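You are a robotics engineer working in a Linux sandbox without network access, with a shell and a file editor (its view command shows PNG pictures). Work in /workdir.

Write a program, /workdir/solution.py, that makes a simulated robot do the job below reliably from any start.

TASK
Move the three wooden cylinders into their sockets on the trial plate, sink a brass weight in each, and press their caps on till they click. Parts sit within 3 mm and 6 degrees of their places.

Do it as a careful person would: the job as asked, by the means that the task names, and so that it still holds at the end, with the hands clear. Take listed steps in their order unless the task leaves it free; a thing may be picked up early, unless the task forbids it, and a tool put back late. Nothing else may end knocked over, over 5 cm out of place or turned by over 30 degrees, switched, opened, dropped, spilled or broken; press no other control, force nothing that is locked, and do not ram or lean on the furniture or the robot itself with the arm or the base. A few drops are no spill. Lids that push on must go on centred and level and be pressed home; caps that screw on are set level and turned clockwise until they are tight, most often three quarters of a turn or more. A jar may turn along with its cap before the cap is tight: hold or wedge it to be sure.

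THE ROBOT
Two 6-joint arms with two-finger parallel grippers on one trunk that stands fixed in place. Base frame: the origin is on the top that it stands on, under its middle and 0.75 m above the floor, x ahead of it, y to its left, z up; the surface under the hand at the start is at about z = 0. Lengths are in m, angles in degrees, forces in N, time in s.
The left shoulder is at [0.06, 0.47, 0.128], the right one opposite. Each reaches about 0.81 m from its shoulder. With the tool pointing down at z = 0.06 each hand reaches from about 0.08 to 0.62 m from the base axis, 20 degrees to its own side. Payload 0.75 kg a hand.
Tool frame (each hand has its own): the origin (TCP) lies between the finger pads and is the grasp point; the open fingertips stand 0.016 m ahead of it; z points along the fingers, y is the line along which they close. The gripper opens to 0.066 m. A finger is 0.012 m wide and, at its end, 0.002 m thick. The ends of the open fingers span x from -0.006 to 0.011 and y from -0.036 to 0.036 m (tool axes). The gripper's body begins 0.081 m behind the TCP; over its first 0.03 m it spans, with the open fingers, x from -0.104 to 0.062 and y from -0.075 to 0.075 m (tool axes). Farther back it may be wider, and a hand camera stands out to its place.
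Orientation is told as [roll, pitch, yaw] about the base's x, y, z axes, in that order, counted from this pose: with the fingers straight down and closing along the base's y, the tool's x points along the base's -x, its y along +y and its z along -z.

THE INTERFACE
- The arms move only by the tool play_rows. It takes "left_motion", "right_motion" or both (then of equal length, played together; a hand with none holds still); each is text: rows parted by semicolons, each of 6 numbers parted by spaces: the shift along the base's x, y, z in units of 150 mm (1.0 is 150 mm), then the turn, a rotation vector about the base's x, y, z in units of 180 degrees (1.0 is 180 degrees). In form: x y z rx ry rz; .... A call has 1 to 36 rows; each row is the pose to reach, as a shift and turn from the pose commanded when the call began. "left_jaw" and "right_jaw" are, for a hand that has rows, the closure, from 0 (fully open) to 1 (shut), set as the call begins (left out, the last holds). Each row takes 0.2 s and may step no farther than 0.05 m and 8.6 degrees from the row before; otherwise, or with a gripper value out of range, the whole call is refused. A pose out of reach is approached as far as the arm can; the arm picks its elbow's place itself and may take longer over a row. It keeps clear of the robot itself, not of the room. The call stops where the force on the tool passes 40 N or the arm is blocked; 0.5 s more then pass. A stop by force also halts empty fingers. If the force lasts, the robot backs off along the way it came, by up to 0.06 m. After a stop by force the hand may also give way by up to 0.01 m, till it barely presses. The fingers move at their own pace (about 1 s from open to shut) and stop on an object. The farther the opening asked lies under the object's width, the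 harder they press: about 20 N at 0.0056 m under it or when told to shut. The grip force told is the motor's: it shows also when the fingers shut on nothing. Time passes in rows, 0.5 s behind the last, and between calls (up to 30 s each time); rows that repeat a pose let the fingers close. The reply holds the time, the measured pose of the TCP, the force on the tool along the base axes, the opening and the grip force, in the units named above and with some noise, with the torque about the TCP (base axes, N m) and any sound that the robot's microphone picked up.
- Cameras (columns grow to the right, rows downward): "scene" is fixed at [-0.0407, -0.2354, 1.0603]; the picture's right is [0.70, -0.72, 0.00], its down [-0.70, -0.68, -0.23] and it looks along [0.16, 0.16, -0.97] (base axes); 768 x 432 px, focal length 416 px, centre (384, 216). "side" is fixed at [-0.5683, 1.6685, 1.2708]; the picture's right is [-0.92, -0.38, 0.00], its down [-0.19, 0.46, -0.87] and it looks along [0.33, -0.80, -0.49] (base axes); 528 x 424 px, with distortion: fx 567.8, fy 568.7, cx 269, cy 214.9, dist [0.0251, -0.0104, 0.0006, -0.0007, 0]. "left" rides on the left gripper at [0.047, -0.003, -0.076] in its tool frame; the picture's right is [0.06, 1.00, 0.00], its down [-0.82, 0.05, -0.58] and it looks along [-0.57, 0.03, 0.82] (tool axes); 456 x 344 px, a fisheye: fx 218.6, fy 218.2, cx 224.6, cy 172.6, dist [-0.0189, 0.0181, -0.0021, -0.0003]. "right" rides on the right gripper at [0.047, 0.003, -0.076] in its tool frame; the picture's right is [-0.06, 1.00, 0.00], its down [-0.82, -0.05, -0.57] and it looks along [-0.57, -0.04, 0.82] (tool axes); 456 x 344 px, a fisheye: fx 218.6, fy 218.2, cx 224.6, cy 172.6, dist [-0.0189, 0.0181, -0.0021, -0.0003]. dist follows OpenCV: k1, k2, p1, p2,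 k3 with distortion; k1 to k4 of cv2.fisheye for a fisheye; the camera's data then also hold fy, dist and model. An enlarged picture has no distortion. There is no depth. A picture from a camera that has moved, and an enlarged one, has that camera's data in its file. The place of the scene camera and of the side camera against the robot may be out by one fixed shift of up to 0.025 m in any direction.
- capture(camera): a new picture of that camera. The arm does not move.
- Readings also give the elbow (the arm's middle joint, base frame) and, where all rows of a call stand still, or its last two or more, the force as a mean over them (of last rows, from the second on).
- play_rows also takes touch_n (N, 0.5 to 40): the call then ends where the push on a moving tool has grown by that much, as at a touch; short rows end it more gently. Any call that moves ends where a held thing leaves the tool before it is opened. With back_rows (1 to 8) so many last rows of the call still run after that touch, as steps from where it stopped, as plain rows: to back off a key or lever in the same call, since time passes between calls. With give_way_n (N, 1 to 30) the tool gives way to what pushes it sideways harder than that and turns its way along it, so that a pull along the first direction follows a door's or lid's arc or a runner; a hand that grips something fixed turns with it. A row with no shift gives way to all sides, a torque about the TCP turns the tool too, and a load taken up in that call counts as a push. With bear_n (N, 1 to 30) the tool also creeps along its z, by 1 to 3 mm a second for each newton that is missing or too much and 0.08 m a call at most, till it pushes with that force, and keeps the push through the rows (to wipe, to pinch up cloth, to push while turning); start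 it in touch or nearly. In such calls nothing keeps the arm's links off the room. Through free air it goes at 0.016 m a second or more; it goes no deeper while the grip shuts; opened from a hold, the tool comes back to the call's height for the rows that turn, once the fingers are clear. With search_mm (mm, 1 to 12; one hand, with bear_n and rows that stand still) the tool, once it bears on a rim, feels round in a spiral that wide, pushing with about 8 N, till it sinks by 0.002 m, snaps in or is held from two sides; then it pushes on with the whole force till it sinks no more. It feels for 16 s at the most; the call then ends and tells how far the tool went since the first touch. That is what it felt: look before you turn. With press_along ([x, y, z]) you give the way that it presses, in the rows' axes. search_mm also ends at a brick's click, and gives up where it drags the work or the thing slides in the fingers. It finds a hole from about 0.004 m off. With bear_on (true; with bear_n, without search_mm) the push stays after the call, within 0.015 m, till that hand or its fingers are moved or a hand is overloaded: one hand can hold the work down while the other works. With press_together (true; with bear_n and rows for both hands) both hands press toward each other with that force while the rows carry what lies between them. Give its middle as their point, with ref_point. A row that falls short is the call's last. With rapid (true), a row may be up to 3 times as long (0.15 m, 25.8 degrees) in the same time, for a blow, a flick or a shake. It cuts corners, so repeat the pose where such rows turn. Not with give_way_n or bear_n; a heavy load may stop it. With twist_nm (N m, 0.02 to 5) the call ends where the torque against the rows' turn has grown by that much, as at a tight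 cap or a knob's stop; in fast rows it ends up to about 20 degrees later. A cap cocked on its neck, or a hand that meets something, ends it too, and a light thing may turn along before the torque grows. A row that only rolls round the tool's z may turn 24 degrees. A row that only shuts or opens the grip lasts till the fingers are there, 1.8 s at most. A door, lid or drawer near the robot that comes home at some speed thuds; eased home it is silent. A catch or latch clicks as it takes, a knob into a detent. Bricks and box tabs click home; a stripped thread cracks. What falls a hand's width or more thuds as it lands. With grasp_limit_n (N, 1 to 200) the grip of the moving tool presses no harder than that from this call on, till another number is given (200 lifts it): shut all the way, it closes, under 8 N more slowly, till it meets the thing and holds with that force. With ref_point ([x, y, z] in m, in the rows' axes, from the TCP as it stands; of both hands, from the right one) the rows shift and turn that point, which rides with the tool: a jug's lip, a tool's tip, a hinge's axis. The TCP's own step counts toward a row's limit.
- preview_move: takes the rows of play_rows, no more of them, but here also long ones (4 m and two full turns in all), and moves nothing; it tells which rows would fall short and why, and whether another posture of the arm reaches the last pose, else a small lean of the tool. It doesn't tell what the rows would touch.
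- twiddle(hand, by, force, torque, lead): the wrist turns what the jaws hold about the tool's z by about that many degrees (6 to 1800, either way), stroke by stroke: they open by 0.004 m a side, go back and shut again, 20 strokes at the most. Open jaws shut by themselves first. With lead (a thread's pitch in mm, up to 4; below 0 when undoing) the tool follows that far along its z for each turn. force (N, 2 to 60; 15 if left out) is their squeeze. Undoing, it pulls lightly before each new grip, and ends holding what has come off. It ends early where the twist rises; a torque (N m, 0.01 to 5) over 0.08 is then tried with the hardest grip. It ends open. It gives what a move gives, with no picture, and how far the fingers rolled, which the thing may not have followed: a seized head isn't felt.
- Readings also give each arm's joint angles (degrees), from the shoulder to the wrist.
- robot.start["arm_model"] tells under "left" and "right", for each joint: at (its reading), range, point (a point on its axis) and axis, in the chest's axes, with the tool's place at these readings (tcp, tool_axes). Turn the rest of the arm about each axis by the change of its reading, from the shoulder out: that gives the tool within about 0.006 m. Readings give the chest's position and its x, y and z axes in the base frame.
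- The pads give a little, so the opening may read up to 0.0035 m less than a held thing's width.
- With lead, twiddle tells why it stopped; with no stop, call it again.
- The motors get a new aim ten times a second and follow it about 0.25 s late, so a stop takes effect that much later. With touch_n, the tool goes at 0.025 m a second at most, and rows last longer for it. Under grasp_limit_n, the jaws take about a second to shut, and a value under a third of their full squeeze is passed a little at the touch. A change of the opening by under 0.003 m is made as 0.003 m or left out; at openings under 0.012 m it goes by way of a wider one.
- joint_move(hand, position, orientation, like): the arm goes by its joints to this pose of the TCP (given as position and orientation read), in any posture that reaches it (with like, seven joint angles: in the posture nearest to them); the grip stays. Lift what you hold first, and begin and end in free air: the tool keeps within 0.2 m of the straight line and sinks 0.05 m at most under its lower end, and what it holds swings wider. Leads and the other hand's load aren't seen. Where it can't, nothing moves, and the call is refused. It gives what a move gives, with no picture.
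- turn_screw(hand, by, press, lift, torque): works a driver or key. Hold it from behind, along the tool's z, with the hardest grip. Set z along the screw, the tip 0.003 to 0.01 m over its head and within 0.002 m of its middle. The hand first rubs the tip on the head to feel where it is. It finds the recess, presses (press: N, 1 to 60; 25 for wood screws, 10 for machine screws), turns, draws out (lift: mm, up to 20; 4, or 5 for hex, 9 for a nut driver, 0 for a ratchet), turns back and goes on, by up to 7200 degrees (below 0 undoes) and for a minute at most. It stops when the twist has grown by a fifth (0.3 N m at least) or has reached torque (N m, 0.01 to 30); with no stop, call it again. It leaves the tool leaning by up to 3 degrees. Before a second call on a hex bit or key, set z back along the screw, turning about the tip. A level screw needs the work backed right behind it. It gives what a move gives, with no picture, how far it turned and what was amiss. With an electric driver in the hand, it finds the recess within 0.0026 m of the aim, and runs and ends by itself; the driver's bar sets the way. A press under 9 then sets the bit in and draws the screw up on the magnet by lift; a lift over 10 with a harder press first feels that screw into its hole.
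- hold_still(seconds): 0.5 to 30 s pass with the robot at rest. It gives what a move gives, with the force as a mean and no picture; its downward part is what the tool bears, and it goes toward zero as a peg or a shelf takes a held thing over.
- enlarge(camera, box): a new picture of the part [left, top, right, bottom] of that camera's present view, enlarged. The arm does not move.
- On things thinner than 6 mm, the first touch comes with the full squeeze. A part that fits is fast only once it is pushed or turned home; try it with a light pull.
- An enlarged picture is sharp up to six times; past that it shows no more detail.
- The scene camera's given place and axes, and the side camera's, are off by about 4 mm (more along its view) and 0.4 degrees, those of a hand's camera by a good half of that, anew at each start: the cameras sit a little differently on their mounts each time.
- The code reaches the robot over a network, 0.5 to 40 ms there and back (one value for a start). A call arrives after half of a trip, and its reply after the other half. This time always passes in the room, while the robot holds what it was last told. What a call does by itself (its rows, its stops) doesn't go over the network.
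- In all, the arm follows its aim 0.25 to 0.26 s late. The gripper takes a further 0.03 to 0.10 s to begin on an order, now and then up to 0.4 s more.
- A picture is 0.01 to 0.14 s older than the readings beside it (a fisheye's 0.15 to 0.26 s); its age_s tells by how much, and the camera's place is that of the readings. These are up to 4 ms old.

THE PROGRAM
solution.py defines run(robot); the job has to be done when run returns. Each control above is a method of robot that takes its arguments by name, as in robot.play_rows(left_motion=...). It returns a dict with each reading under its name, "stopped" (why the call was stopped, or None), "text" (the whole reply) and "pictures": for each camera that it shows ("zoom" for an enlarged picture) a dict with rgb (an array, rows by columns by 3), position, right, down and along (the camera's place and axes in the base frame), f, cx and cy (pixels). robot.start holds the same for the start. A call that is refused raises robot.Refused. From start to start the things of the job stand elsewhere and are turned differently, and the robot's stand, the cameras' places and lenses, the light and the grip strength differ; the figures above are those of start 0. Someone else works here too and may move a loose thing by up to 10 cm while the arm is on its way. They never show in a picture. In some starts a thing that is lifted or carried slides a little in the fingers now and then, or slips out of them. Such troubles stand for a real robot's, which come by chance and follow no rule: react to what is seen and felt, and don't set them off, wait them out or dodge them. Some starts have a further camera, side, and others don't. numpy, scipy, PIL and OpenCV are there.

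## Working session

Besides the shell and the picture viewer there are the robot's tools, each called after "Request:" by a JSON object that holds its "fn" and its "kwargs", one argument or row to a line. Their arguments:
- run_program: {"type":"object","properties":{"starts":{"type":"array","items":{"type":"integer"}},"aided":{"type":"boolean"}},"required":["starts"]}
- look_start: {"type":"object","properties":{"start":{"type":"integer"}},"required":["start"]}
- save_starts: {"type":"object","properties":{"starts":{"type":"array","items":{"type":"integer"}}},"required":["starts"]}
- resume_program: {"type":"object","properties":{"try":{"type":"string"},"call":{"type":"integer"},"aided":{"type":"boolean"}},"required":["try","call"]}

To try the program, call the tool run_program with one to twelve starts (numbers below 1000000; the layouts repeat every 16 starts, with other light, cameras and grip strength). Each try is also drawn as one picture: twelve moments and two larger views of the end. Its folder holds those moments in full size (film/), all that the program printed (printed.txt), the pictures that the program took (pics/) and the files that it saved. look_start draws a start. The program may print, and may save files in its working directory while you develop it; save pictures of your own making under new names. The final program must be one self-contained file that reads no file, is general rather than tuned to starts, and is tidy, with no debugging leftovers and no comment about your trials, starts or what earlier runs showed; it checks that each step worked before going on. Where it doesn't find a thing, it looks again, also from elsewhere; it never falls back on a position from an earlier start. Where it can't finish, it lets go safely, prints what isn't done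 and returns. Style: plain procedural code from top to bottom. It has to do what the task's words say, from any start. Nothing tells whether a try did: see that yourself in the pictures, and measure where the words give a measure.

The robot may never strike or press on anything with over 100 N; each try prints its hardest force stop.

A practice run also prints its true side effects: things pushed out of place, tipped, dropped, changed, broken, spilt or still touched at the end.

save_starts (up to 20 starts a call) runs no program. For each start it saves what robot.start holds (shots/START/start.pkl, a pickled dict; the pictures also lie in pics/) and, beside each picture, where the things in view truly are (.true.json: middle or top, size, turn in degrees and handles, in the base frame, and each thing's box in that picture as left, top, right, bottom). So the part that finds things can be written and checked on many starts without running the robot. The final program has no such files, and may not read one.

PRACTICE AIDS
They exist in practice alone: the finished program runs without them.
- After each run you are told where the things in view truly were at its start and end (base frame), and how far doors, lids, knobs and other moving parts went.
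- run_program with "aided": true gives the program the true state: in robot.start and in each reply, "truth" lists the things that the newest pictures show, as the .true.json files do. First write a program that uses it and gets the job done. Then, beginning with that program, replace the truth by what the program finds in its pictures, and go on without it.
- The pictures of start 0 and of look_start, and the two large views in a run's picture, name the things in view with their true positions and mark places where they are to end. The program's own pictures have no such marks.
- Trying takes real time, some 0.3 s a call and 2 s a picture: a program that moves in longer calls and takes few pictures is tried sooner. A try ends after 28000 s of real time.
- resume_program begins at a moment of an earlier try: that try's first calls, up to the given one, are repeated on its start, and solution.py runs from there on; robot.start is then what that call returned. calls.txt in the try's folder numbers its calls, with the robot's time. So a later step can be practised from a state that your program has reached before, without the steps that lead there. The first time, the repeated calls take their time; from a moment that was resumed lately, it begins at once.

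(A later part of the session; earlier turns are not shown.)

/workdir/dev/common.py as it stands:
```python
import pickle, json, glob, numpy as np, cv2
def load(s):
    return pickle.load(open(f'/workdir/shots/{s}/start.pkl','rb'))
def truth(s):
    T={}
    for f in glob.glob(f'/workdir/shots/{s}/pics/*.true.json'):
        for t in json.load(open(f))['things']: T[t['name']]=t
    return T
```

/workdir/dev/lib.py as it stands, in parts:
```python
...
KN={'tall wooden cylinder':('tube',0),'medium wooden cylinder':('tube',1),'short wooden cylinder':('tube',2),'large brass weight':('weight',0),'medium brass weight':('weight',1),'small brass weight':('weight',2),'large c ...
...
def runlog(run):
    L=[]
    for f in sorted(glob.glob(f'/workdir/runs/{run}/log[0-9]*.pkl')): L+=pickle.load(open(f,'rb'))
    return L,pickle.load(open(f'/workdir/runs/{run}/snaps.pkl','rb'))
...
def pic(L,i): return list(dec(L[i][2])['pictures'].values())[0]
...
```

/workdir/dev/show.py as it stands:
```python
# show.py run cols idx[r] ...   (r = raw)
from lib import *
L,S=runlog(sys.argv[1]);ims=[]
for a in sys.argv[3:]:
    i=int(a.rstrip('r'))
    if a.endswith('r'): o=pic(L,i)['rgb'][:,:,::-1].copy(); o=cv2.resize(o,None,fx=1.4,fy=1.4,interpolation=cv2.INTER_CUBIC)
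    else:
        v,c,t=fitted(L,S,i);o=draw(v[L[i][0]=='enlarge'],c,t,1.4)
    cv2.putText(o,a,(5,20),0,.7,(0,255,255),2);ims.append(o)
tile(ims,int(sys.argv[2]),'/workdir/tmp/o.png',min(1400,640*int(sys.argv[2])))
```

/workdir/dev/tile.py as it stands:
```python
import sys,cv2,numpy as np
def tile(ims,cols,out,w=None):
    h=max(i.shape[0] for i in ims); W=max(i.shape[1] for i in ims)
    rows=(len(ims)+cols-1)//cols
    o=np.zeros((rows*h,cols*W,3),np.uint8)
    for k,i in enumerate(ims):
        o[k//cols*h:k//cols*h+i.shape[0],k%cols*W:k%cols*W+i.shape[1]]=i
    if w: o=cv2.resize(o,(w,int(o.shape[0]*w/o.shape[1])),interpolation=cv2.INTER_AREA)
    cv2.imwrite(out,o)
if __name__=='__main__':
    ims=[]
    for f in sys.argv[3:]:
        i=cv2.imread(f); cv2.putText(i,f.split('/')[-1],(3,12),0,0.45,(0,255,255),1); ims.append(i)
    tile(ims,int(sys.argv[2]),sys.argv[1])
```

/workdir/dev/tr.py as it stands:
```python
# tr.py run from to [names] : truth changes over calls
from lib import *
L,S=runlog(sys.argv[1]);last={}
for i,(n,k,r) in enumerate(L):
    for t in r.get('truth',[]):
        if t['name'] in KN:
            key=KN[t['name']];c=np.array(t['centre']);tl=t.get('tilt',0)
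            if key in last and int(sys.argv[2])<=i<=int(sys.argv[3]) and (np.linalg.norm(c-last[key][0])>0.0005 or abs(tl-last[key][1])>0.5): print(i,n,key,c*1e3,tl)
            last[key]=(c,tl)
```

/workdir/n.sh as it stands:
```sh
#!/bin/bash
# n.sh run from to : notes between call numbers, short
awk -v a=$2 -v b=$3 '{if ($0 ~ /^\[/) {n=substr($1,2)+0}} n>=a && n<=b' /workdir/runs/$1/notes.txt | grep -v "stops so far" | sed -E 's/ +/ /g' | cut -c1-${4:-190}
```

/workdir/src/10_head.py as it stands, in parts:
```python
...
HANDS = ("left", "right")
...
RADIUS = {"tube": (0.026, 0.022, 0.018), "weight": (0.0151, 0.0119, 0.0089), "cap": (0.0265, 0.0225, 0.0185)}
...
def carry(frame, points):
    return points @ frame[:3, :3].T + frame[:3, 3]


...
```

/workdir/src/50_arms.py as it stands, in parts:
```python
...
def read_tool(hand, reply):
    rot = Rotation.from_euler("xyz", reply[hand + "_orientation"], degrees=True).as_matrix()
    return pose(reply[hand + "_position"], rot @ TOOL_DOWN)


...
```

View /workdir/tmp/o.png

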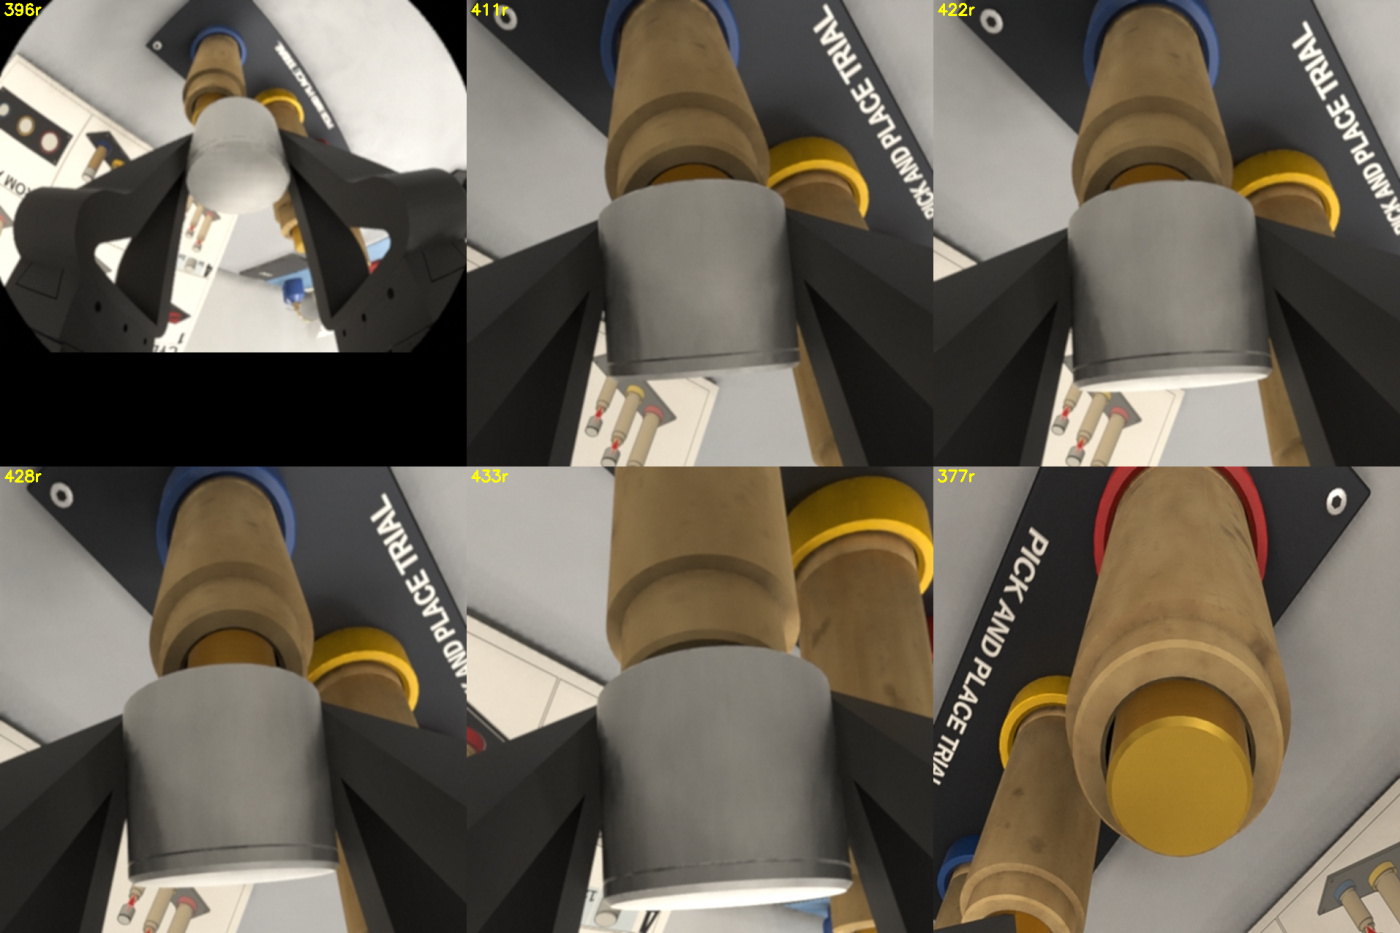

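```bash
cd /workdir && ./n.sh 011_start6 130 215 200 | grep -v "^\S* \S* pick off" | cut -c1-200; cd dev; python tr.py 011_start6 130 190
```

```text
[130 122s] look 2 d [ 0.9 0.2 -1.2] [0.1 0.2 0.2] p:0.96/100 t2:0.94/80 t1:0.96/160 w1:1.00/23 w0:1.00/35 c2:1.00/24 c0:1.00/52
[130 122s] == large cylinder left tilt 10 merit 30 spot None
[132 123s] travel left to [ 0.127 -0.03 0.219] room 23
[134 126s] look 2 d [4.5 0.6 5.4] [-0.2 -0.1 0.6] p:0.92/163 t0:0.98/176 t2:0.88/8 t1:0.93/96 w1:1.00/28 w2:0.00/7 w0:1.00/24 c2:1.00/22 c0:0.00/5
[137 128s] look 1 d [-2. -0.1 -1.9] [ 0.1 0. -0.2] p:0.93/164 t0:0.98/211 t2:0.60/5 t1:0.82/68 w1:1.00/26 w0:0.95/20 c2:1.00/22
[139 130s] look 1 d [-1.2 -0.3 0.7] [ 0.1 -0. -0.2] p:0.93/132 t0:0.90/272 t1:0.84/37 w1:0.93/14 w0:1.00/7 c2:1.00/24
[143 134s] opening 0.0507 for 0.052
[145 136s] look 2 d [ 0. -0.9 -1.7] [ 0. -0. 0.] p:0.96/159 t0:0.27/269 t2:0.92/13 t1:0.87/84 w0:1.00/21 c2:1.00/22 c0:0.00/4 grip [ 3.9 -0.3 8.9] [-10.5 1.1]
[145 136s] travel left to [0.313 0.067 0.229] room 23
[147 139s] look 2 d [-0.9 0.4 -1.3] [-0. 0.6 -0.4] p:0.88/93 t0:0.28/261 t1:0.91/11 w0:1.00/9 grip [ 3.9 -0.3 8.9] [-10.5 1.1]
[147 139s] place off [-5.1 -0.3 39.7] lean 1.6
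[163 151s] look 2 d [ 0.6 -0.6 -1.2] [ 0. -0.3 -0. ] p:0.97/119 t0:0.29/269 t1:0.93/15 w0:1.00/5 grip [ 3.9 -0.3 8.9] [-10.5 1.1]
[163 151s] place off [ 2.8 -2.7 5.4] lean 1.3
[167 153s] look 1 d [-0. -0. 0.] [ 0. -0. 0.] p:0.96/122 t0:0.27/264 t1:1.00/14 grip [ 3.9 -0.3 8.9] [-10.5 1.1]
[167 153s] place off [-0.2 1.4 5.7] lean 0.3
[181 165s] lower False [ 1. -2.3 4.9] lead [-0.02 1.47 0.52 -0.02 0.45 0.19]
[184 166s] look 1 d [-0.1 -0.2 -0.2] [-0. -0. 0.] p:0.97/118 t0:0.29/267 t1:1.00/15 grip [ 3.9 -0.3 8.9] [-10.5 1.1]
[184 166s] place off [ 0.2 -0.9 5. ] lean 0.1
[193 174s] lower False [ 1.8 -2.9 4.9] lead [ 0.1 1.47 0.05 0.12 -0.02 0.12]
[196 175s] look 1 d [ 0.3 -0.1 0.3] [-0.1 -0.1 0.1] p:0.98/122 t0:0.28/265 t1:1.00/15 grip [ 3.9 -0.3 8.9] [-10.5 1.1]
[196 175s] place off [-1.4 2.2 5.6] lean 0.7
[210 186s] lower False [ 2.2 -3. 4.7] lead [0.06 1.55 0.3 0.12 0.02 0.12]
[213 188s] look 1 d [ 0. 0. -0.5] [0. 0. 0.] p:0.96/120 t0:0.26/263 t1:0.88/17 grip [ 3.9 -0.3 8.9] [-10.5 1.1]
[213 188s] place off [-0.7 0.3 9. ] lean 0.7
142 play_rows ('tube', 0) [132. -22.  90.] 0
144 play_rows ('tube', 0) [132. -19. 118.] 1
146 play_rows ('tube', 0) [312.  78. 131.] 1
148 play_rows ('tube', 0) [315.  76.  98.] 0
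149 play_rows ('tube', 0) [314.  76.  98.] 1
151 play_rows ('tube', 0) [314.  77.  98.] 1
152 play_rows ('tube', 0) [314.  76.  98.] 1
155 play_rows ('tube', 0) [313.  76.  99.] 1
160 play_rows ('tube', 0) [314.  75.  98.] 1
164 play_rows ('tube', 0) [314.  78.  99.] 1
170 play_rows ('tube', 0) [314.  77.  98.] 1
175 play_rows ('tube', 0) [314.  77.  99.] 1
178 play_rows ('tube', 0) [314.  77.  98.] 1
180 play_rows ('tube', 0) [314.  76.  98.] 1
181 play_rows ('tube', 0) [315.  76.  98.] 1
182 play_rows ('tube', 0) [314.  77.  98.] 1
186 play_rows ('tube', 0) [314.  77.  99.] 1
187 play_rows ('tube', 0) [314.  77.  98.] 1
188 play_rows ('tube', 0) [314.  77.  99.] 1
189 play_rows ('tube', 0) [315.  77.  99.] 1
```

```bash
cd /workdir && ./n.sh 011_start15 555 640 200 | cut -c1-170; cd dev; python tr.py 011_start15 555 640 | grep -v weight
```

```text
[561 505s] look 1 d [-0.1 0.5 -5.6] [-0.4 -0. 0. ] t0:0.98/51 c0:0.88/168 grip [-2.9 1.4 -1.1] [-41.7 5.5]
[561 505s] place off [ 0.1 0.6 -6.7] lean 0.7
[567 509s] look 1 d [-0.4 0.2 -1.3] [-0. 0.6 -0.2] t0:0.56/68 c0:0.90/168 grip [-2.7 1.3 -1.1] [-41.2 5.3]
[567 509s] place off [-0.7 -0.5 4.2] lean 1.4
[582 521s] lower False [-0.5 1.4 2.9] lead [-0.81 1.41 0.22 -0.35 0.2 -0.5 ]
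[585 522s] look 2 d [ 2.1 -0.6 -10.4] [-1.3 0.9 -0.6] t0:0.80/56 c0:0.87/168 grip [-2.6 1.4 -1.1] [-41.2 5.3]
[585 522s] place off [-0.2 0.2 0.4] lean 0.2
[592 528s] look 1 d [ 1.3 0.4 -3.4] [-0.3 0.3 -0.2] t0:0.77/53 c0:0.90/168 grip [-2.6 1.4 -1.1] [-41.2 5.3]
[592 528s] place off [-0.1 0.3 2.7] lean 0.3
[597 533s] lower True [ 0.6 1.7 -4.7] lead [-0.09 0.99 0.1 0.11 0.06 -0.22]
[600 534s] look 2 d [ 1. -0.1 -0.1] [-0. -0.3 0. ] t0:0.96/47 c0:0.88/169 grip [-2.8 1.3 -0.9] [-42.2 4.8]
[600 534s] seated off [-0. -0.5 -3.7]
[601 535s] push 4: [2.4 0.3 3.8] F [0.9, 7.0, 3.3] lead [ 0.08 0.66 1.46 -0.12 0.46 -0.23]
[602 536s] push 8: [ 3.2 -1.2 3.4] F [1.4, 0.5, 7.9] lead [ 0.21 1.79 1.67 0.7 0.95 -0.31]
[603 537s] push 12: [ 5.5 -1.2 3. ] F [2.6, 1.1, 14.7] lead [ 0.8 2.65 2.18 0.76 0.95 -0.21]
[604 538s] push 16: [ 5. -0.4 2.2] F [2.4, -1.7, 18.5] lead [ 1.09 3.44 2.62 0.62 1.34 -0.09]
[605 539s] push 20: [ 6.8 -0.3 -2.1] F [5.7, -0.2, 16.5] lead [1.74 3.93 3. 0.04 1.76 0.76]
[606 540s] push 24: [ 14.2 -3.4 -17.1] F [8.5, 1.6, 23.9] lead [2.68 3.69 3.11 1.17 1.88 0.8 ]
[607 541s] push 28: [ 16.7 -6.8 -23.8] F [9.6, 0.1, 23.5] lead [3.18 4.55 2.62 1.79 2.47 0.58]
[608 542s] push 32: [ 12.6 -9.7 -45.9] F [8.1, 0.5, 18.6] lead [3.12 3.59 2.47 1.99 1.57 0.53]
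[610 542s] look 2 d [0. 0. 0.] [0. 0. 0.] t0:0.00/46 c1:0.04/26 grip [-2.8 1.3 -0.9] [-42.2 4.8]
[616 548s] look 2 d [0. 0. 0.] [0. 0. 0.] p:0.09/11 t0:0.07/54 c0:0.05/141
[616 548s] travel right to [ 0.28 -0.47 0.32] room -11
[616 548s] Traceback (most recent call last):
 File "solution.py", line 1320, in run
 _run(proxy)
 ~~~~^^^^^^^
 File "solution.py", line 1254, in run
 park(job, arm)
 ~~~~^^^^^^^^^^
 File "solution.py", line 1020, in park
 travel(job, arm, goal)
 ~~~~~~^^^^^^^^^^^^^^^^
 File "solution.py", line 1296, in g
 return f(job, *a, **k)
 File "solution.py", line 1011, in travel
 raise RuntimeError("there is no clear way for the arm")
RuntimeError: there is no clear way for the arm

[616 548s] END real 764 cpu 19
555 play_rows ('tube', 0) [110.  77. 104.] 3
555 play_rows ('cap', 0) [106.  81. 197.] 3
556 play_rows ('tube', 0) [111.  78. 106.] 3
556 play_rows ('cap', 0) [107.  81. 198.] 3
557 play_rows ('tube', 0) [111.  79. 109.] 3
557 play_rows ('cap', 0) [107.  83. 201.] 3
559 play_rows ('tube', 0) [111.  78. 107.] 3
559 play_rows ('cap', 0) [107.  81. 199.] 3
562 play_rows ('tube', 0) [108.  77. 118.] 2
562 play_rows ('cap', 0) [105.  79. 210.] 2
563 play_rows ('tube', 0) [107.  78. 119.] 2
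563 play_rows ('cap', 0) [104.  79. 211.] 2
564 play_rows ('tube', 0) [107.  78. 119.] 3
564 play_rows ('cap', 0) [103.  80. 211.] 3
565 play_rows ('tube', 0) [113.  79. 120.] 4
565 play_rows ('cap', 0) [106.  80. 212.] 4
568 play_rows ('tube', 0) [113.  80. 120.] 4
569 play_rows ('tube', 0) [113.  80. 120.] 5
569 play_rows ('cap', 0) [106.  81. 212.] 5
571 play_rows ('tube', 0) [114.  80. 121.] 5
571 play_rows ('cap', 0) [106.  81. 213.] 5
572 play_rows ('tube', 0) [116.  80. 121.] 5
572 play_rows ('cap', 0) [107.  81. 213.] 5
573 play_rows ('tube', 0) [115.  82. 122.] 5
573 play_rows ('cap', 0) [107.  82. 214.] 5
574 play_rows ('tube', 0) [117.  82. 122.] 5
574 play_rows ('cap', 0) [108.  82. 214.] 5
575 play_rows ('tube', 0) [116.  81. 122.] 5
576 play_rows ('tube', 0) [114.  79. 121.] 5
576 play_rows ('cap', 0) [106.  80. 213.] 5
577 play_rows ('tube', 0) [114.  78. 121.] 5
578 play_rows ('tube', 0) [115.  81. 122.] 5
578 play_rows ('cap', 0) [107.  81. 214.] 5
580 play_rows ('tube', 0) [115.  79. 118.] 5
580 play_rows ('cap', 0) [107.  81. 210.] 5
581 play_rows ('tube', 0) [115.  81. 118.] 5
581 play_rows ('cap', 0) [106.  82. 210.] 5
583 play_rows ('tube', 0) [108.  80. 126.] 4
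583 play_rows ('cap', 0) [102.  81. 218.] 4
586 play_rows ('tube', 0) [106.  80. 128.] 4
586 play_rows ('cap', 0) [100.  81. 220.] 4
587 play_rows ('tube', 0) [104.  80. 131.] 4
587 play_rows ('cap', 0) [ 98.  80. 223.] 4
588 play_rows ('tube', 0) [105.  80. 132.] 4
588 play_rows ('cap', 0) [ 99.  80. 224.] 4
589 play_rows ('tube', 0) [107.  81. 133.] 4
589 play_rows ('cap', 0) [100.  81. 225.] 4
590 play_rows ('tube', 0) [109.  80. 132.] 4
590 play_rows ('cap', 0) [102.  80. 224.] 4
593 play_rows ('tube', 0) [110.  81. 132.] 5
593 play_rows ('cap', 0) [103.  81. 224.] 5
594 play_rows ('tube', 0) [108.  81. 129.] 4
594 play_rows ('cap', 0) [102.  81. 221.] 4
595 play_rows ('tube', 0) [109.  81. 127.] 4
595 play_rows ('cap', 0) [102.  81. 219.] 4
596 play_rows ('tube', 0) [109.  82. 128.] 4
596 play_rows ('cap', 0) [102.  82. 220.] 4
597 play_rows ('tube', 0) [109.  81. 124.] 4
597 play_rows ('cap', 0) [103.  82. 216.] 4
598 play_rows ('tube', 0) [108.  82. 119.] 4
598 play_rows ('cap', 0) [102.  83. 211.] 4
601 play_rows ('tube', 0) [109.  81. 119.] 3
601 play_rows ('cap', 0) [104.  81. 211.] 3
602 play_rows ('cap', 0) [104.  80. 211.] 3
603 play_rows ('tube', 0) [110.  80. 118.] 2
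603 play_rows ('cap', 0) [107.  80. 211.] 2
604 play_rows ('tube', 0) [110.  81. 119.] 2
604 play_rows ('cap', 0) [106.  80. 211.] 2
605 play_rows ('tube', 0) [111.  80. 118.] 2
605 play_rows ('cap', 0) [108.  80. 211.] 2
606 play_rows ('tube', 0) [115.  75. 116.] 3
606 play_rows ('cap', 0) [117.  70. 209.] 3
607 play_rows ('tube', 0) [116.  70. 115.] 6
607 play_rows ('cap', 0) [120.  61. 207.] 6
608 play_rows ('tube', 0) [115.  65. 100.] 7
608 play_rows ('cap', 0) [116.  53. 192.] 7
611 play_rows ('tube', 0) [118.  63. 101.] 9
611 play_rows ('cap', 0) [122.  50. 192.] 9
612 play_rows ('tube', 0) [119.  64. 101.] 8
612 play_rows ('cap', 0) [123.  52. 192.] 8
613 play_rows ('tube', 0) [118.  65. 100.] 8
613 play_rows ('cap', 0) [123.  53. 192.] 8
614 play_rows ('tube', 0) [118.  66. 100.] 7
614 play_rows ('cap', 0) [122.  56. 192.] 7
```

```bash
cd /workdir && ./n.sh 011_start15 495 555 200 | cut -c1-170; cd dev; python tr.py 011_start15 530 555 | grep -v weight; python show.py 011_start15 3 533 535 537 561 560 585
```

```text
[497 446s] travel right to [ 0.151 -0.241 0.076] room 27
[499 449s] look 9 d [ 0.8 -5.6 6.3] [-0.6 -0.4 0.1] p:0.76/127 t1:0.22/23 t0:0.61/31 t2:0.70/40 c2:1.00/52 c0:1.00/116 c1:1.00/30
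[499 449s] pick off [ 2.3 4.6 -59.5 0.5 0.2 -0.8]
[502 452s] look 1 d [-0.7 -0.7 -2.8] [-0.2 -0.2 -0. ] p:0.68/114 t1:0.24/29 t0:0.80/25 t2:0.42/26 c2:1.00/24 c0:0.99/141 c1:1.00/6
[502 452s] pick off [ 0.6 1.5 -29.5 -0.2 0.3 -0.1]
[504 454s] look 1 d [ 2.3 -0.1 -0.9] [ 0.2 -0.3 -0.6] p:0.47/88 t1:0.09/22 t0:1.00/19 t2:0.21/28 c2:1.00/2 c0:0.78/157
[504 454s] pick off [-1. 2.6 3. 0.3 -0.1 0.3]
[508 458s] opening 0.0517 for 0.053
[510 460s] look 2 d [-2.8 -0.4 0.2] [0.5 0.2 0.5] p:0.58/86 t1:0.24/29 t0:0.80/30 t2:0.59/32 c2:1.00/27 c0:0.84/155 c1:1.00/15 grip [ 1.8 -0. 7.3] [-19.9 0.3]
[510 460s] travel right to [0.106 0.071 0.25 ] room 19
[512 464s] look 9 d [ 12.8 -0.2 -12.4] [ 0.3 2.6 -5.9] p:0.67/42 t0:0.53/110 c0:0.95/157 w0:0.38/8 grip [1.7 0.2 6.8] [-22.3 -0.1]
[512 464s] place off [13.7 2.8 17.1] lean 3.3
[522 472s] look 2 d [0.2 1.4 9.3] [ 2.4 0.3 -1.1] p:0.58/43 t0:0.86/97 c0:1.00/169 grip [-0.2 0. 4.3] [-38.4 -0.5]
[522 472s] place off [-0.1 1.3 6.1] lean 15.0
[528 477s] look 3 d [0. 1.5 4. ] [ 0.7 -2.7 1.5] t0:0.61/112 c0:0.78/170 w0:0.00/1 grip [-2.3 0.2 3. ] [-47.7 0.5]
[528 477s] place off [-0.2 -0.1 9.5] lean 9.1
[535 484s] look 2 d [0. 1.6 0.7] [ 0.8 -1.5 1. ] t0:0.52/126 c0:0.47/172 w0:0.00/4 grip [-3.5 0.5 -3.2] [-44.8 1.3]
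[535 484s] place off [-0.2 -1.9 12.1] lean 4.4
[537 486s] TEXT heard: snap
[545 492s] look 2 d [-0.4 0. -8.5] [-1. 1. -0.3] t0:0.94/49 c0:0.90/170 grip [-3.3 1.4 -0.6] [-43.5 5.2]
[545 492s] place off [-0.2 0.5 -6.8] lean 0.3
[553 499s] look 1 d [-0.3 0.6 -1.6] [-0.2 0.3 -0. ] t0:0.98/49 c0:0.89/168 grip [-3.1 1.3 -1. ] [-42.3 5.5]
[553 499s] place off [ 0. 0.5 -9. ] lean 0.3
530 play_rows ('tube', 0) [111.  79.  99.] 3
530 play_rows ('cap', 0) [107.  86. 197.] 17
531 play_rows ('tube', 0) [111.  78.  99.] 3
532 play_rows ('tube', 0) [112.  79.  99.] 3
532 play_rows ('cap', 0) [108.  86. 196.] 16
533 play_rows ('tube', 0) [112.  77.  99.] 2
533 play_rows ('cap', 0) [109.  84. 196.] 15
536 play_rows ('tube', 0) [112.  78.  99.] 3
536 play_rows ('cap', 0) [110.  86. 196.] 15
537 play_rows ('tube', 0) [112.  79.  99.] 3
537 play_rows ('cap', 0) [110.  84. 192.] 5
538 play_rows ('tube', 0) [113.  79.  99.] 3
538 play_rows ('cap', 0) [111.  84. 191.] 3
540 play_rows ('cap', 0) [111.  83. 191.] 3
541 play_rows ('tube', 0) [112.  79.  99.] 3
541 play_rows ('cap', 0) [110.  83. 191.] 3
542 play_rows ('cap', 0) [109.  83. 191.] 3
543 play_rows ('tube', 0) [111.  78.  99.] 4
543 play_rows ('cap', 0) [107.  83. 191.] 4
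546 play_rows ('tube', 0) [110.  76.  99.] 3
546 play_rows ('cap', 0) [106.  77. 191.] 3
548 play_rows ('tube', 0) [110.  77.  99.] 3
548 play_rows ('cap', 0) [106.  79. 191.] 3
549 play_rows ('tube', 0) [111.  77. 100.] 3
549 play_rows ('cap', 0) [107.  80. 192.] 3
550 play_rows ('tube', 0) [111.  78.  99.] 3
550 play_rows ('cap', 0) [107.  82. 191.] 3
554 play_rows ('tube', 0) [110.  77. 103.] 3
554 play_rows ('cap', 0) [106.  81. 195.] 3
555 play_rows ('tube', 0) [110.  77. 104.] 3
555 play_rows ('cap', 0) [106.  81. 197.] 3Traceback (most recent call last):
  File "/workdir/dev/show.py", line 8, in <module>
    v,c,t=fitted(L,S,i);o=draw(v[L[i][0]=='enlarge'],c,t,1.4)
          ~~~~~~^^^^^^^
  File "/workdir/dev/lib.py", line 37, in fitted
    s=[s for s in S if s[0]=='fitted' and s[1]<=i<s[1]+s[2]][-1]
      ~~~~~~~~~~~~~~~~~~~~~~~~~~~~~~~~~~~~~~~~~~~~~~~~~~~~~~^^^^
IndexError: list index out of range
```

```bash
cd /workdir && grep -h "==" runs/011_start15/notes.txt; grep -n -B6 -A6 "STOPPED" runs/011_start6/notes.txt | cut -c1-200 | tail -30; grep -n -B3 -A3 "STOPPED" runs/007_start6/notes.txt | cut -c1-200 | head -30
```

```text
[25 23s] == small cylinder left tilt 30 merit 25 spot None
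[109 92s] == medium cylinder right tilt 10 merit 30 spot None
[166 143s] == large cylinder right tilt 20 merit 27 spot None
[230 199s] == small weight right tilt 10 merit 29 spot None
[274 237s] == medium weight right tilt 0 merit 27 spot None
[331 288s] == large weight left tilt 10 merit 30 spot None
[373 329s] == small cap right tilt 10 merit 29 spot None
[439 388s] == medium cap left tilt 10 merit 30 spot None
[494 439s] == large cap right tilt 20 merit 28 spot None
134-[335 288s]   pick off [ -4.2   1.3 -62.9   1.5   0.6   0.6]
135-[338 291s]    look 2 d [-0.7 -1.2 -2. ] [-0.1 -0.1  0. ] p:1.00/18 w1:0.98/60
136-[338 291s]   pick off [ -0.6   1.7 -27.5  -0.2   0.4  -0.1]
137-[340 293s]    look 1 d [ 0.5 -0.1  0.5] [ 0.1 -0.1 -0. ] p:1.00/4 w1:1.00/94
138-[340 293s]   pick off [ 1.4  0.9  0.4  0.  -0.2  0.1]
139-[344 296s]   opening 0.023 for 0.0238
140:[345 298s] STOPPED stopped in row 6 (right hand): the held thing left the tool; the commanded pose is now the measured one
141-[347 300s] travel right to [ 0.152 -0.31   0.098] room 30
142-[349 302s]    look 2 d [-1.7  1.6  0. ] [0.1 0.1 0. ] p:0.94/66 t2:1.00/6 w1:0.06/50
143-[349 302s] Traceback (most recent call last):
144-  File "solution.py", line 1320, in run
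145-    _run(proxy)
146-    ~~~~^^^^^^^
102-[134 142s]    look 1 d [-0.3  0.1 -0.3] [0.1 0.  0.1] p:0.98/48 w0:0.89/19 c0:1.00/51 w2:0.68/76
103-[134 142s]   grasp off [ 1.5 -0.3 -0.2] [-0.3  0.   0.1]
104-[136 144s]   opening 0.0171 for 0.0178
105:[137 146s] STOPPED stopped in row 6 (right hand): the held thing left the tool; the commanded pose is now the measured one
106-[138 146s]    look 1 d [ 0.1 -0.2 -0.3] [-0.1 -0.   0. ] p:1.00/57 w2:0.41/41 grip [ 3.3 -0.5  6.1] [-10.6   0.2]
107-[138 146s] travel right to [ 0.313 -0.119  0.197] room 15
108-[140 148s]    look 3 d [-2.1 -0.2  0.2] [-0.5  0.3 -0. ] p:0.86/163 t2:0.96/81 t1:0.80/25 c0:1.00/59 w2:0.00/40 grip [ 3.3 -0.5  6.1] [-10.6   0.2]
--
130-[183 185s]    look 1 d [-0.2  0.3 -1.2] [-0.  0.  0.] p:0.90/176 t2:0.97/97 t1:0.98/55 w0:1.00/33 c0:1.00/59 w2:0.00/14
131-[183 185s] == medium weight right tilt 10 merit 30 spot None
132-[185 187s] travel right to [ 0.156 -0.31   0.098] room 32
133:[186 190s] STOPPED stopped in row 10 (right hand): the arm was blocked (upper arm on something outside); the commanded pose is now the measured one
134-[186 190s] TEXT the right upper arm leant on something, up to 32 N | hardest press of base, trunk or arm so far: 31 N | stops so far: 1
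135-[186 190s] Traceback (most recent call last):
136-  File "solution.py", line 1263, in run
```

```bash
cd /workdir/dev && cat > slides.py <<'E'
from lib import *
for run in sys.argv[1:]:
    L,S=runlog(run);last={};o=[]
    for i,(n,k,r) in enumerate(L):
        if n!='play_rows':continue
        for h in HANDS:
            if h+'_motion' not in k: continue
            T=read_tool(h,r);cur=None
            for t in r.get('truth',[]):
                if t['name'] in KN:
                    key=KN[t['name']];l=carry(np.linalg.inv(T),np.array(t['centre']))
                    if abs(r[h+'_opening']-2*RADIUS[key[0]][key[1]])<0.003 and r[h+'_grasp_force']>5 and np.hypot(*l[:2])<0.04 and abs(l[2])<(0.1 if key[0]=='tube' else 0.04) and (cur is None or np.linalg.norm(l)<np.linalg.norm(cur[1])): cur=(key,l,T[2,3],r[h+'_grasp_force'])
            if cur and last.get(h) and last[h][0]==cur[0] and abs(cur[1]-last[h][1])[2]>0.005: o.append(f"{i}:{cur[0][0][0]}{cur[0][1]} {((cur[1]-last[h][1])*1e3).round()} dz{(cur[2]-last[h][2])*1e3:.0f} rows{len(k[h+'_motion'].split(';'))} g{cur[3]}")
            last[h]=cur
    print(run,*o,sep='\n   ')
E
python slides.py 011_start6 007_start6 011_start12 011_start5 011_start3 011_start15 007_start12 007_start15 2>&1 | cut -c1-100; python - <<'E'
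import sys; sys.path.insert(0,'/workdir/dev')
from lib import *
L,S=runlog('011_start6')
print(L[144][2]['text']);print(L[345][2]['text'])
E
```

```text
011_start6
007_start6
011_start12
   375:c2 [-1.  0. -7.] dz-7 rows2 g32.9
   376:c2 [ -4.   0. -18.] dz-18 rows2 g32.3
   438:c1 [-15.   3. -28.] dz-32 rows2 g33.3
   498:c0 [-5.  1. -7.] dz-9 rows2 g32.3
   499:c0 [-11.   1. -15.] dz-19 rows2 g31.7
   500:c0 [-3.  1. -6.] dz-7 rows2 g30.4
011_start5
   379:c2 [ -5.  -0. -16.] dz-16 rows2 g31.8
   380:c2 [ -4.   0. -12.] dz-12 rows2 g32.5
   443:c1 [-16.  -0. -21.] dz-25 rows2 g28.9
011_start3
   571:c1 [ -4.   1. -10.] dz-11 rows2 g32.6
   572:c1 [ -5.   2. -15.] dz-16 rows2 g32.9
011_start15
   428:c2 [-2. -1. -7.] dz-7 rows2 g21.4
   429:c2 [-4. -0. -7.] dz-7 rows2 g20.6
   484:c1 [ -4.  -2. -23.] dz-23 rows2 g19.3
007_start12
007_start15
time: 136.1
left_position: [0.1283, -0.0299, 0.2131]
left_orientation: [1.4, -10.8, -81.0]
left_contact_force: [-2.2, 13.3, -6.7]
left_ft_torque: [-0.14, -0.04, -0.03]
left_opening: 0.0442
left_grasp_force: 24.7
left_joint angles: [82.9, 22.2, 0.0, 62.9, -1.7, 84.3, 2.0]
left_elbow: [0.0808, 0.3031, 0.3829]
right_position: [0.2888, -0.4727, 0.3333]
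right_orientation: [-0.6, -3.0, -2.2]
right_contact_force: [0.1, 0.6, -0.3]
right_ft_torque: [-0.01, -0.01, 0.02]
right_opening: 0.058
right_grasp_force: 0.1
right_joint angles: [-0.1, -23.0, 0.0, 92.5, -0.8, 107.6, 1.9]
right_elbow: [-0.002, -0.4701, 0.4268]
left joints allow a turn about the tool's z of: [170.0, -170.0]
chest position: [-0.0001, -0.0001, 0.128]
chest axes: [[1.0, 0.0, 0.0], [0.0, 1.0, 0.0], [0.0, 0.0, 1.0]]
time: 298.2
left_position: [0.2744, 0.4766, 0.3334]
left_orientation: [0.9, -2.9, 3.4]
left_contact_force: [2.0, 0.1, 3.0]
left_ft_torque: [0.01, 0.14, -0.07]
left_opening: 0.0661
left_grasp_force: 0.1
left_joint angles: [-0.8, -25.4, 0.0, 94.3, -1.1, 108.3, 2.2]
left_elbow: [-0.0151, 0.4688, 0.425]
right_position: [0.1566, -0.3, 0.096]
right_orientation: [-1.6, -10.0, 149.5]
right_contact_force: [-2.6, -1.4, -1.0]
right_ft_torque: [0.03, -0.1, -0.08]
right_opening: 0.0
right_grasp_force: 18.3
right_joint angles: [50.0, -25.8, 0.0, 141.8, 11.2, 64.5, -104.3]
right_elbow: [0.0111, -0.5291, 0.4239]
right joints allow a turn about the tool's z of: [280.0, -70.0]
chest position: [-0.0001, -0.0001, 0.128]
chest axes: [[1.0, 0.0, 0.0], [0.0, 1.0, 0.0], [0.0, 0.0, 1.0]]
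stopped in row 6 (right hand): the held thing left the tool; the commanded pose is now the measured one
```

```bash
cd /workdir/dev && cat > moved.py <<'E'
from lib import *
for run in sys.argv[1:]:
    L,S=runlog(run);last={};o=[];tools={}
    for i,(n,k,r) in enumerate(L):
        prev=dict(tools)
        if 'left_position' in r: tools={h:np.array(r[h+'_position']) for h in HANDS}; grips=[h for h in HANDS if r[h+'_grasp_force']>5]
        for t in r.get('truth',[]):
            c=np.array(t.get('centre',t.get('top',[0,0,0])));key=t['name']
            if key in last and np.linalg.norm(c-last[key][0])>0.012 and min(np.linalg.norm((tools[h]-c)[:2]) for h in HANDS)>0.0 and not any(np.linalg.norm((tools[h]-c)[:2])<0.04 for h in grips): o.append(f"{last[key][1]}->{i} t{r.get('time')}: {key} {last[key][0]*1e3} -> {c*1e3} tilt {t.get('tilt')} hand dist {min(np.linalg.norm(prev[h]-last[key][0]) for h in HANDS):.2f}->{min(np.linalg.norm(tools[h]-last[key][0]) for h in HANDS):.2f}")
            last[key]=(c,i)
    print(run,*o,sep='\n   ')
E
python moved.py $(ls ../runs | grep -E "^(007|008|009|010|011)") 2>&1 | cut -c1-200
```

```text
007_start12
007_start15
007_start6
008_start12
008_start6
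008_start7
009_start6
009_start7
010_start21
010_start6
010_start7
011_start12
   230->231 t224.4: small brass weight [ 309. -120.  130.] -> [ 314. -116.  116.] tilt 0 hand dist 0.02->0.02
   274->275 t261.1: medium brass weight [314. -22. 162.] -> [315. -20. 146.] tilt 0 hand dist 0.03->0.03
   328->329 t309.9: large brass weight [311.  77. 187.] -> [315.  74. 176.] tilt 0 hand dist 0.02->0.02
011_start15
   269->270 t235.0: small brass weight [ 115. -121.  130.] -> [ 116. -115.  116.] tilt 0 hand dist 0.02->0.02
   326->327 t285.3: medium brass weight [115. -24. 159.] -> [115. -19. 146.] tilt 0 hand dist 0.02->0.02
   368->369 t326.4: large brass weight [114.  77. 193.] -> [114.  77. 176.] tilt 0 hand dist 0.02->0.02
011_start3
   280->281 t252.1: small brass weight [ 311. -118.  129.] -> [ 315. -115.  116.] tilt 0 hand dist 0.02->0.02
   330->331 t291.9: medium brass weight [313. -23. 161.] -> [315. -19. 146.] tilt 0 hand dist 0.02->0.02
   372->373 t330.8: large brass weight [314.  77. 191.] -> [315.  75. 176.] tilt 0 hand dist 0.02->0.02
011_start5
   236->237 t224.8: small brass weight [ 312. -170.  129.] -> [ 316. -165.  116.] tilt 0 hand dist 0.02->0.02
   287->288 t267.0: medium brass weight [314. -73. 161.] -> [315. -71. 146.] tilt 0 hand dist 0.02->0.02
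   331->332 t308.5: large brass weight [313.  27. 193.] -> [315.  26. 176.] tilt 0 hand dist 0.02->0.02
011_start6
   326->327 t279.9: small brass weight [ 312. -117.  129.] -> [ 316. -116.  116.] tilt 0 hand dist 0.02->0.02
   344->345 t298.2: medium brass weight [ 158. -305.   26.] -> [ 181. -334.   12.] tilt 90 hand dist 0.02->0.07
011_start7
```

```bash
cd /workdir/dev && cat > t11.py <<'E'
from lib import *
ims=[]
for run in ('011_start12','011_start5','011_start3','011_start15'):
    L,S=runlog(run);seen=set()
    for s in S:
        if s[0]=='fitted' and s[2]==2:
            h=[t for t in s[4] if t.get('in_hand') and t['kind']==sys.argv[1]]
            if h and h[0]['size'] not in seen:
                seen.add(h[0]['size']);o=pic(L,s[1]+1)['rgb'][:,:,::-1].copy();cv2.putText(o,f'{run[9:]}:{s[1]+1}',(5,20),0,.6,(0,255,255),2);ims.append(o)
tile(ims,4,'/workdir/tmp/o.png',1600)
E
python t11.py weight
```

```text
(no output)
```

View /workdir/tmp/o.png

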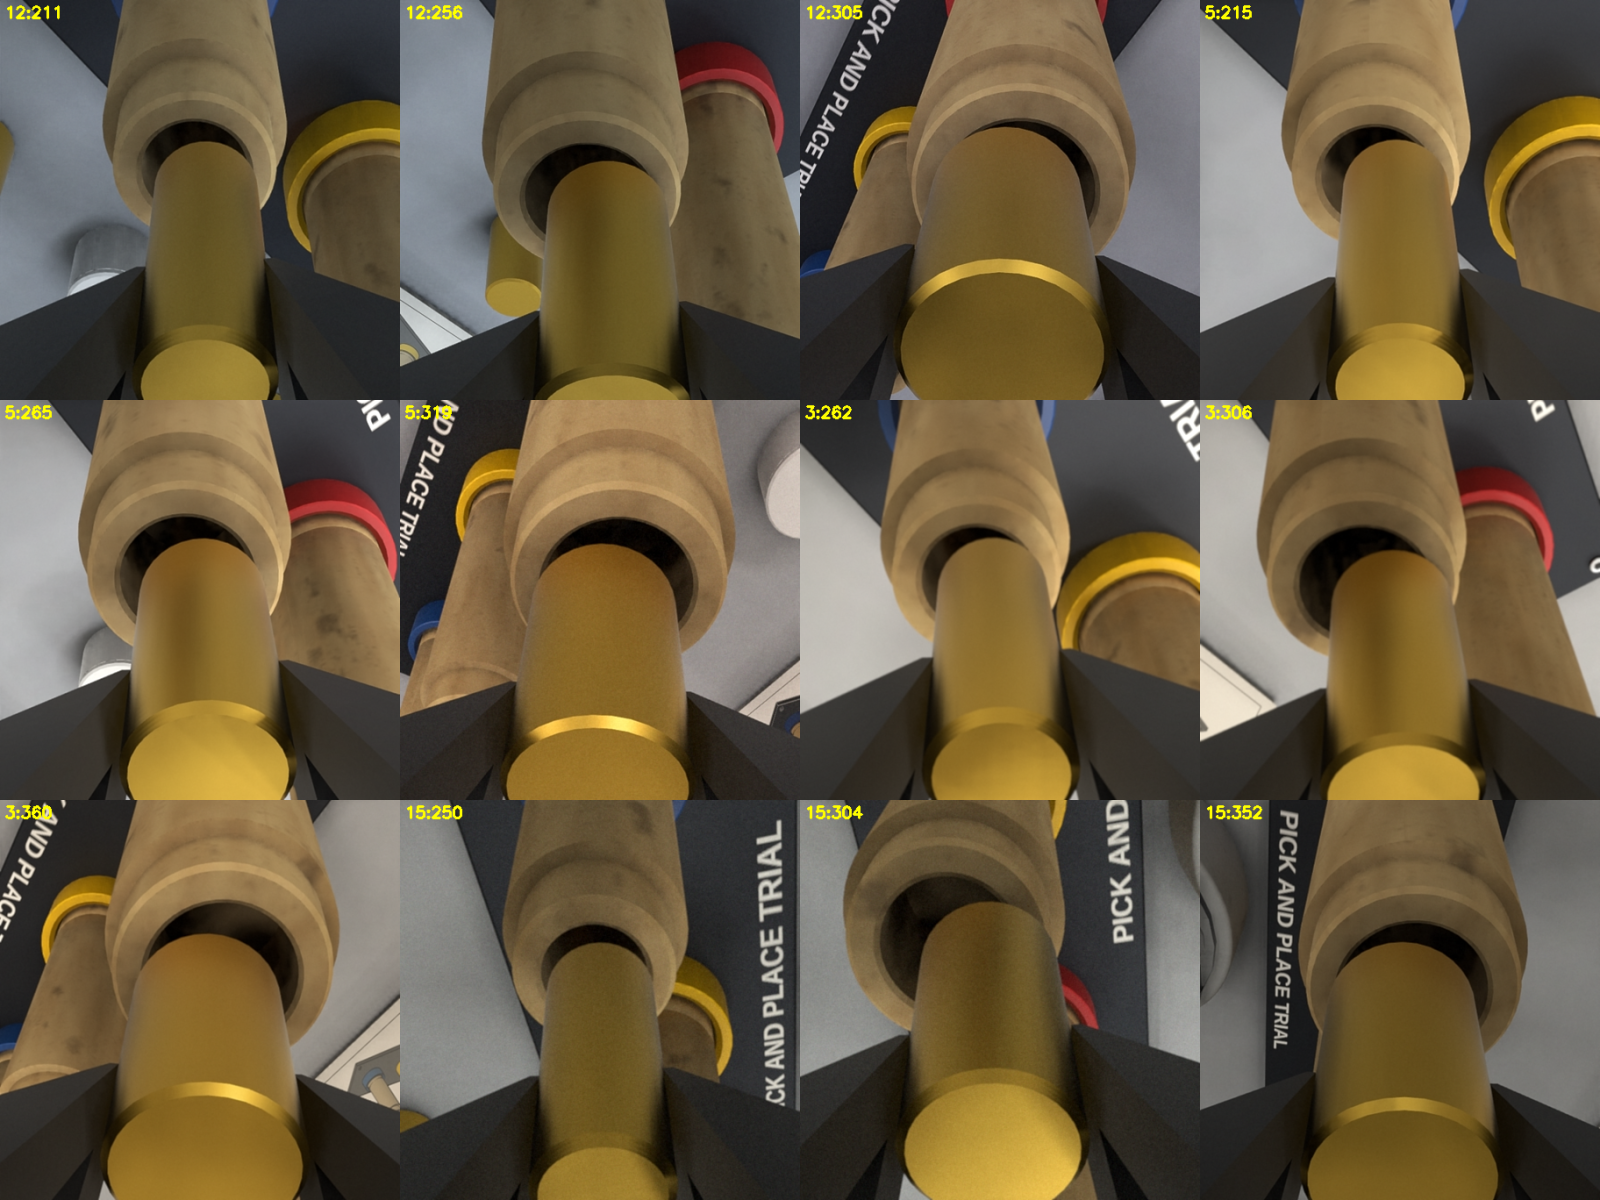

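```bash
cd /workdir/dev && python t11.py cap
```

```text
(no output)
```

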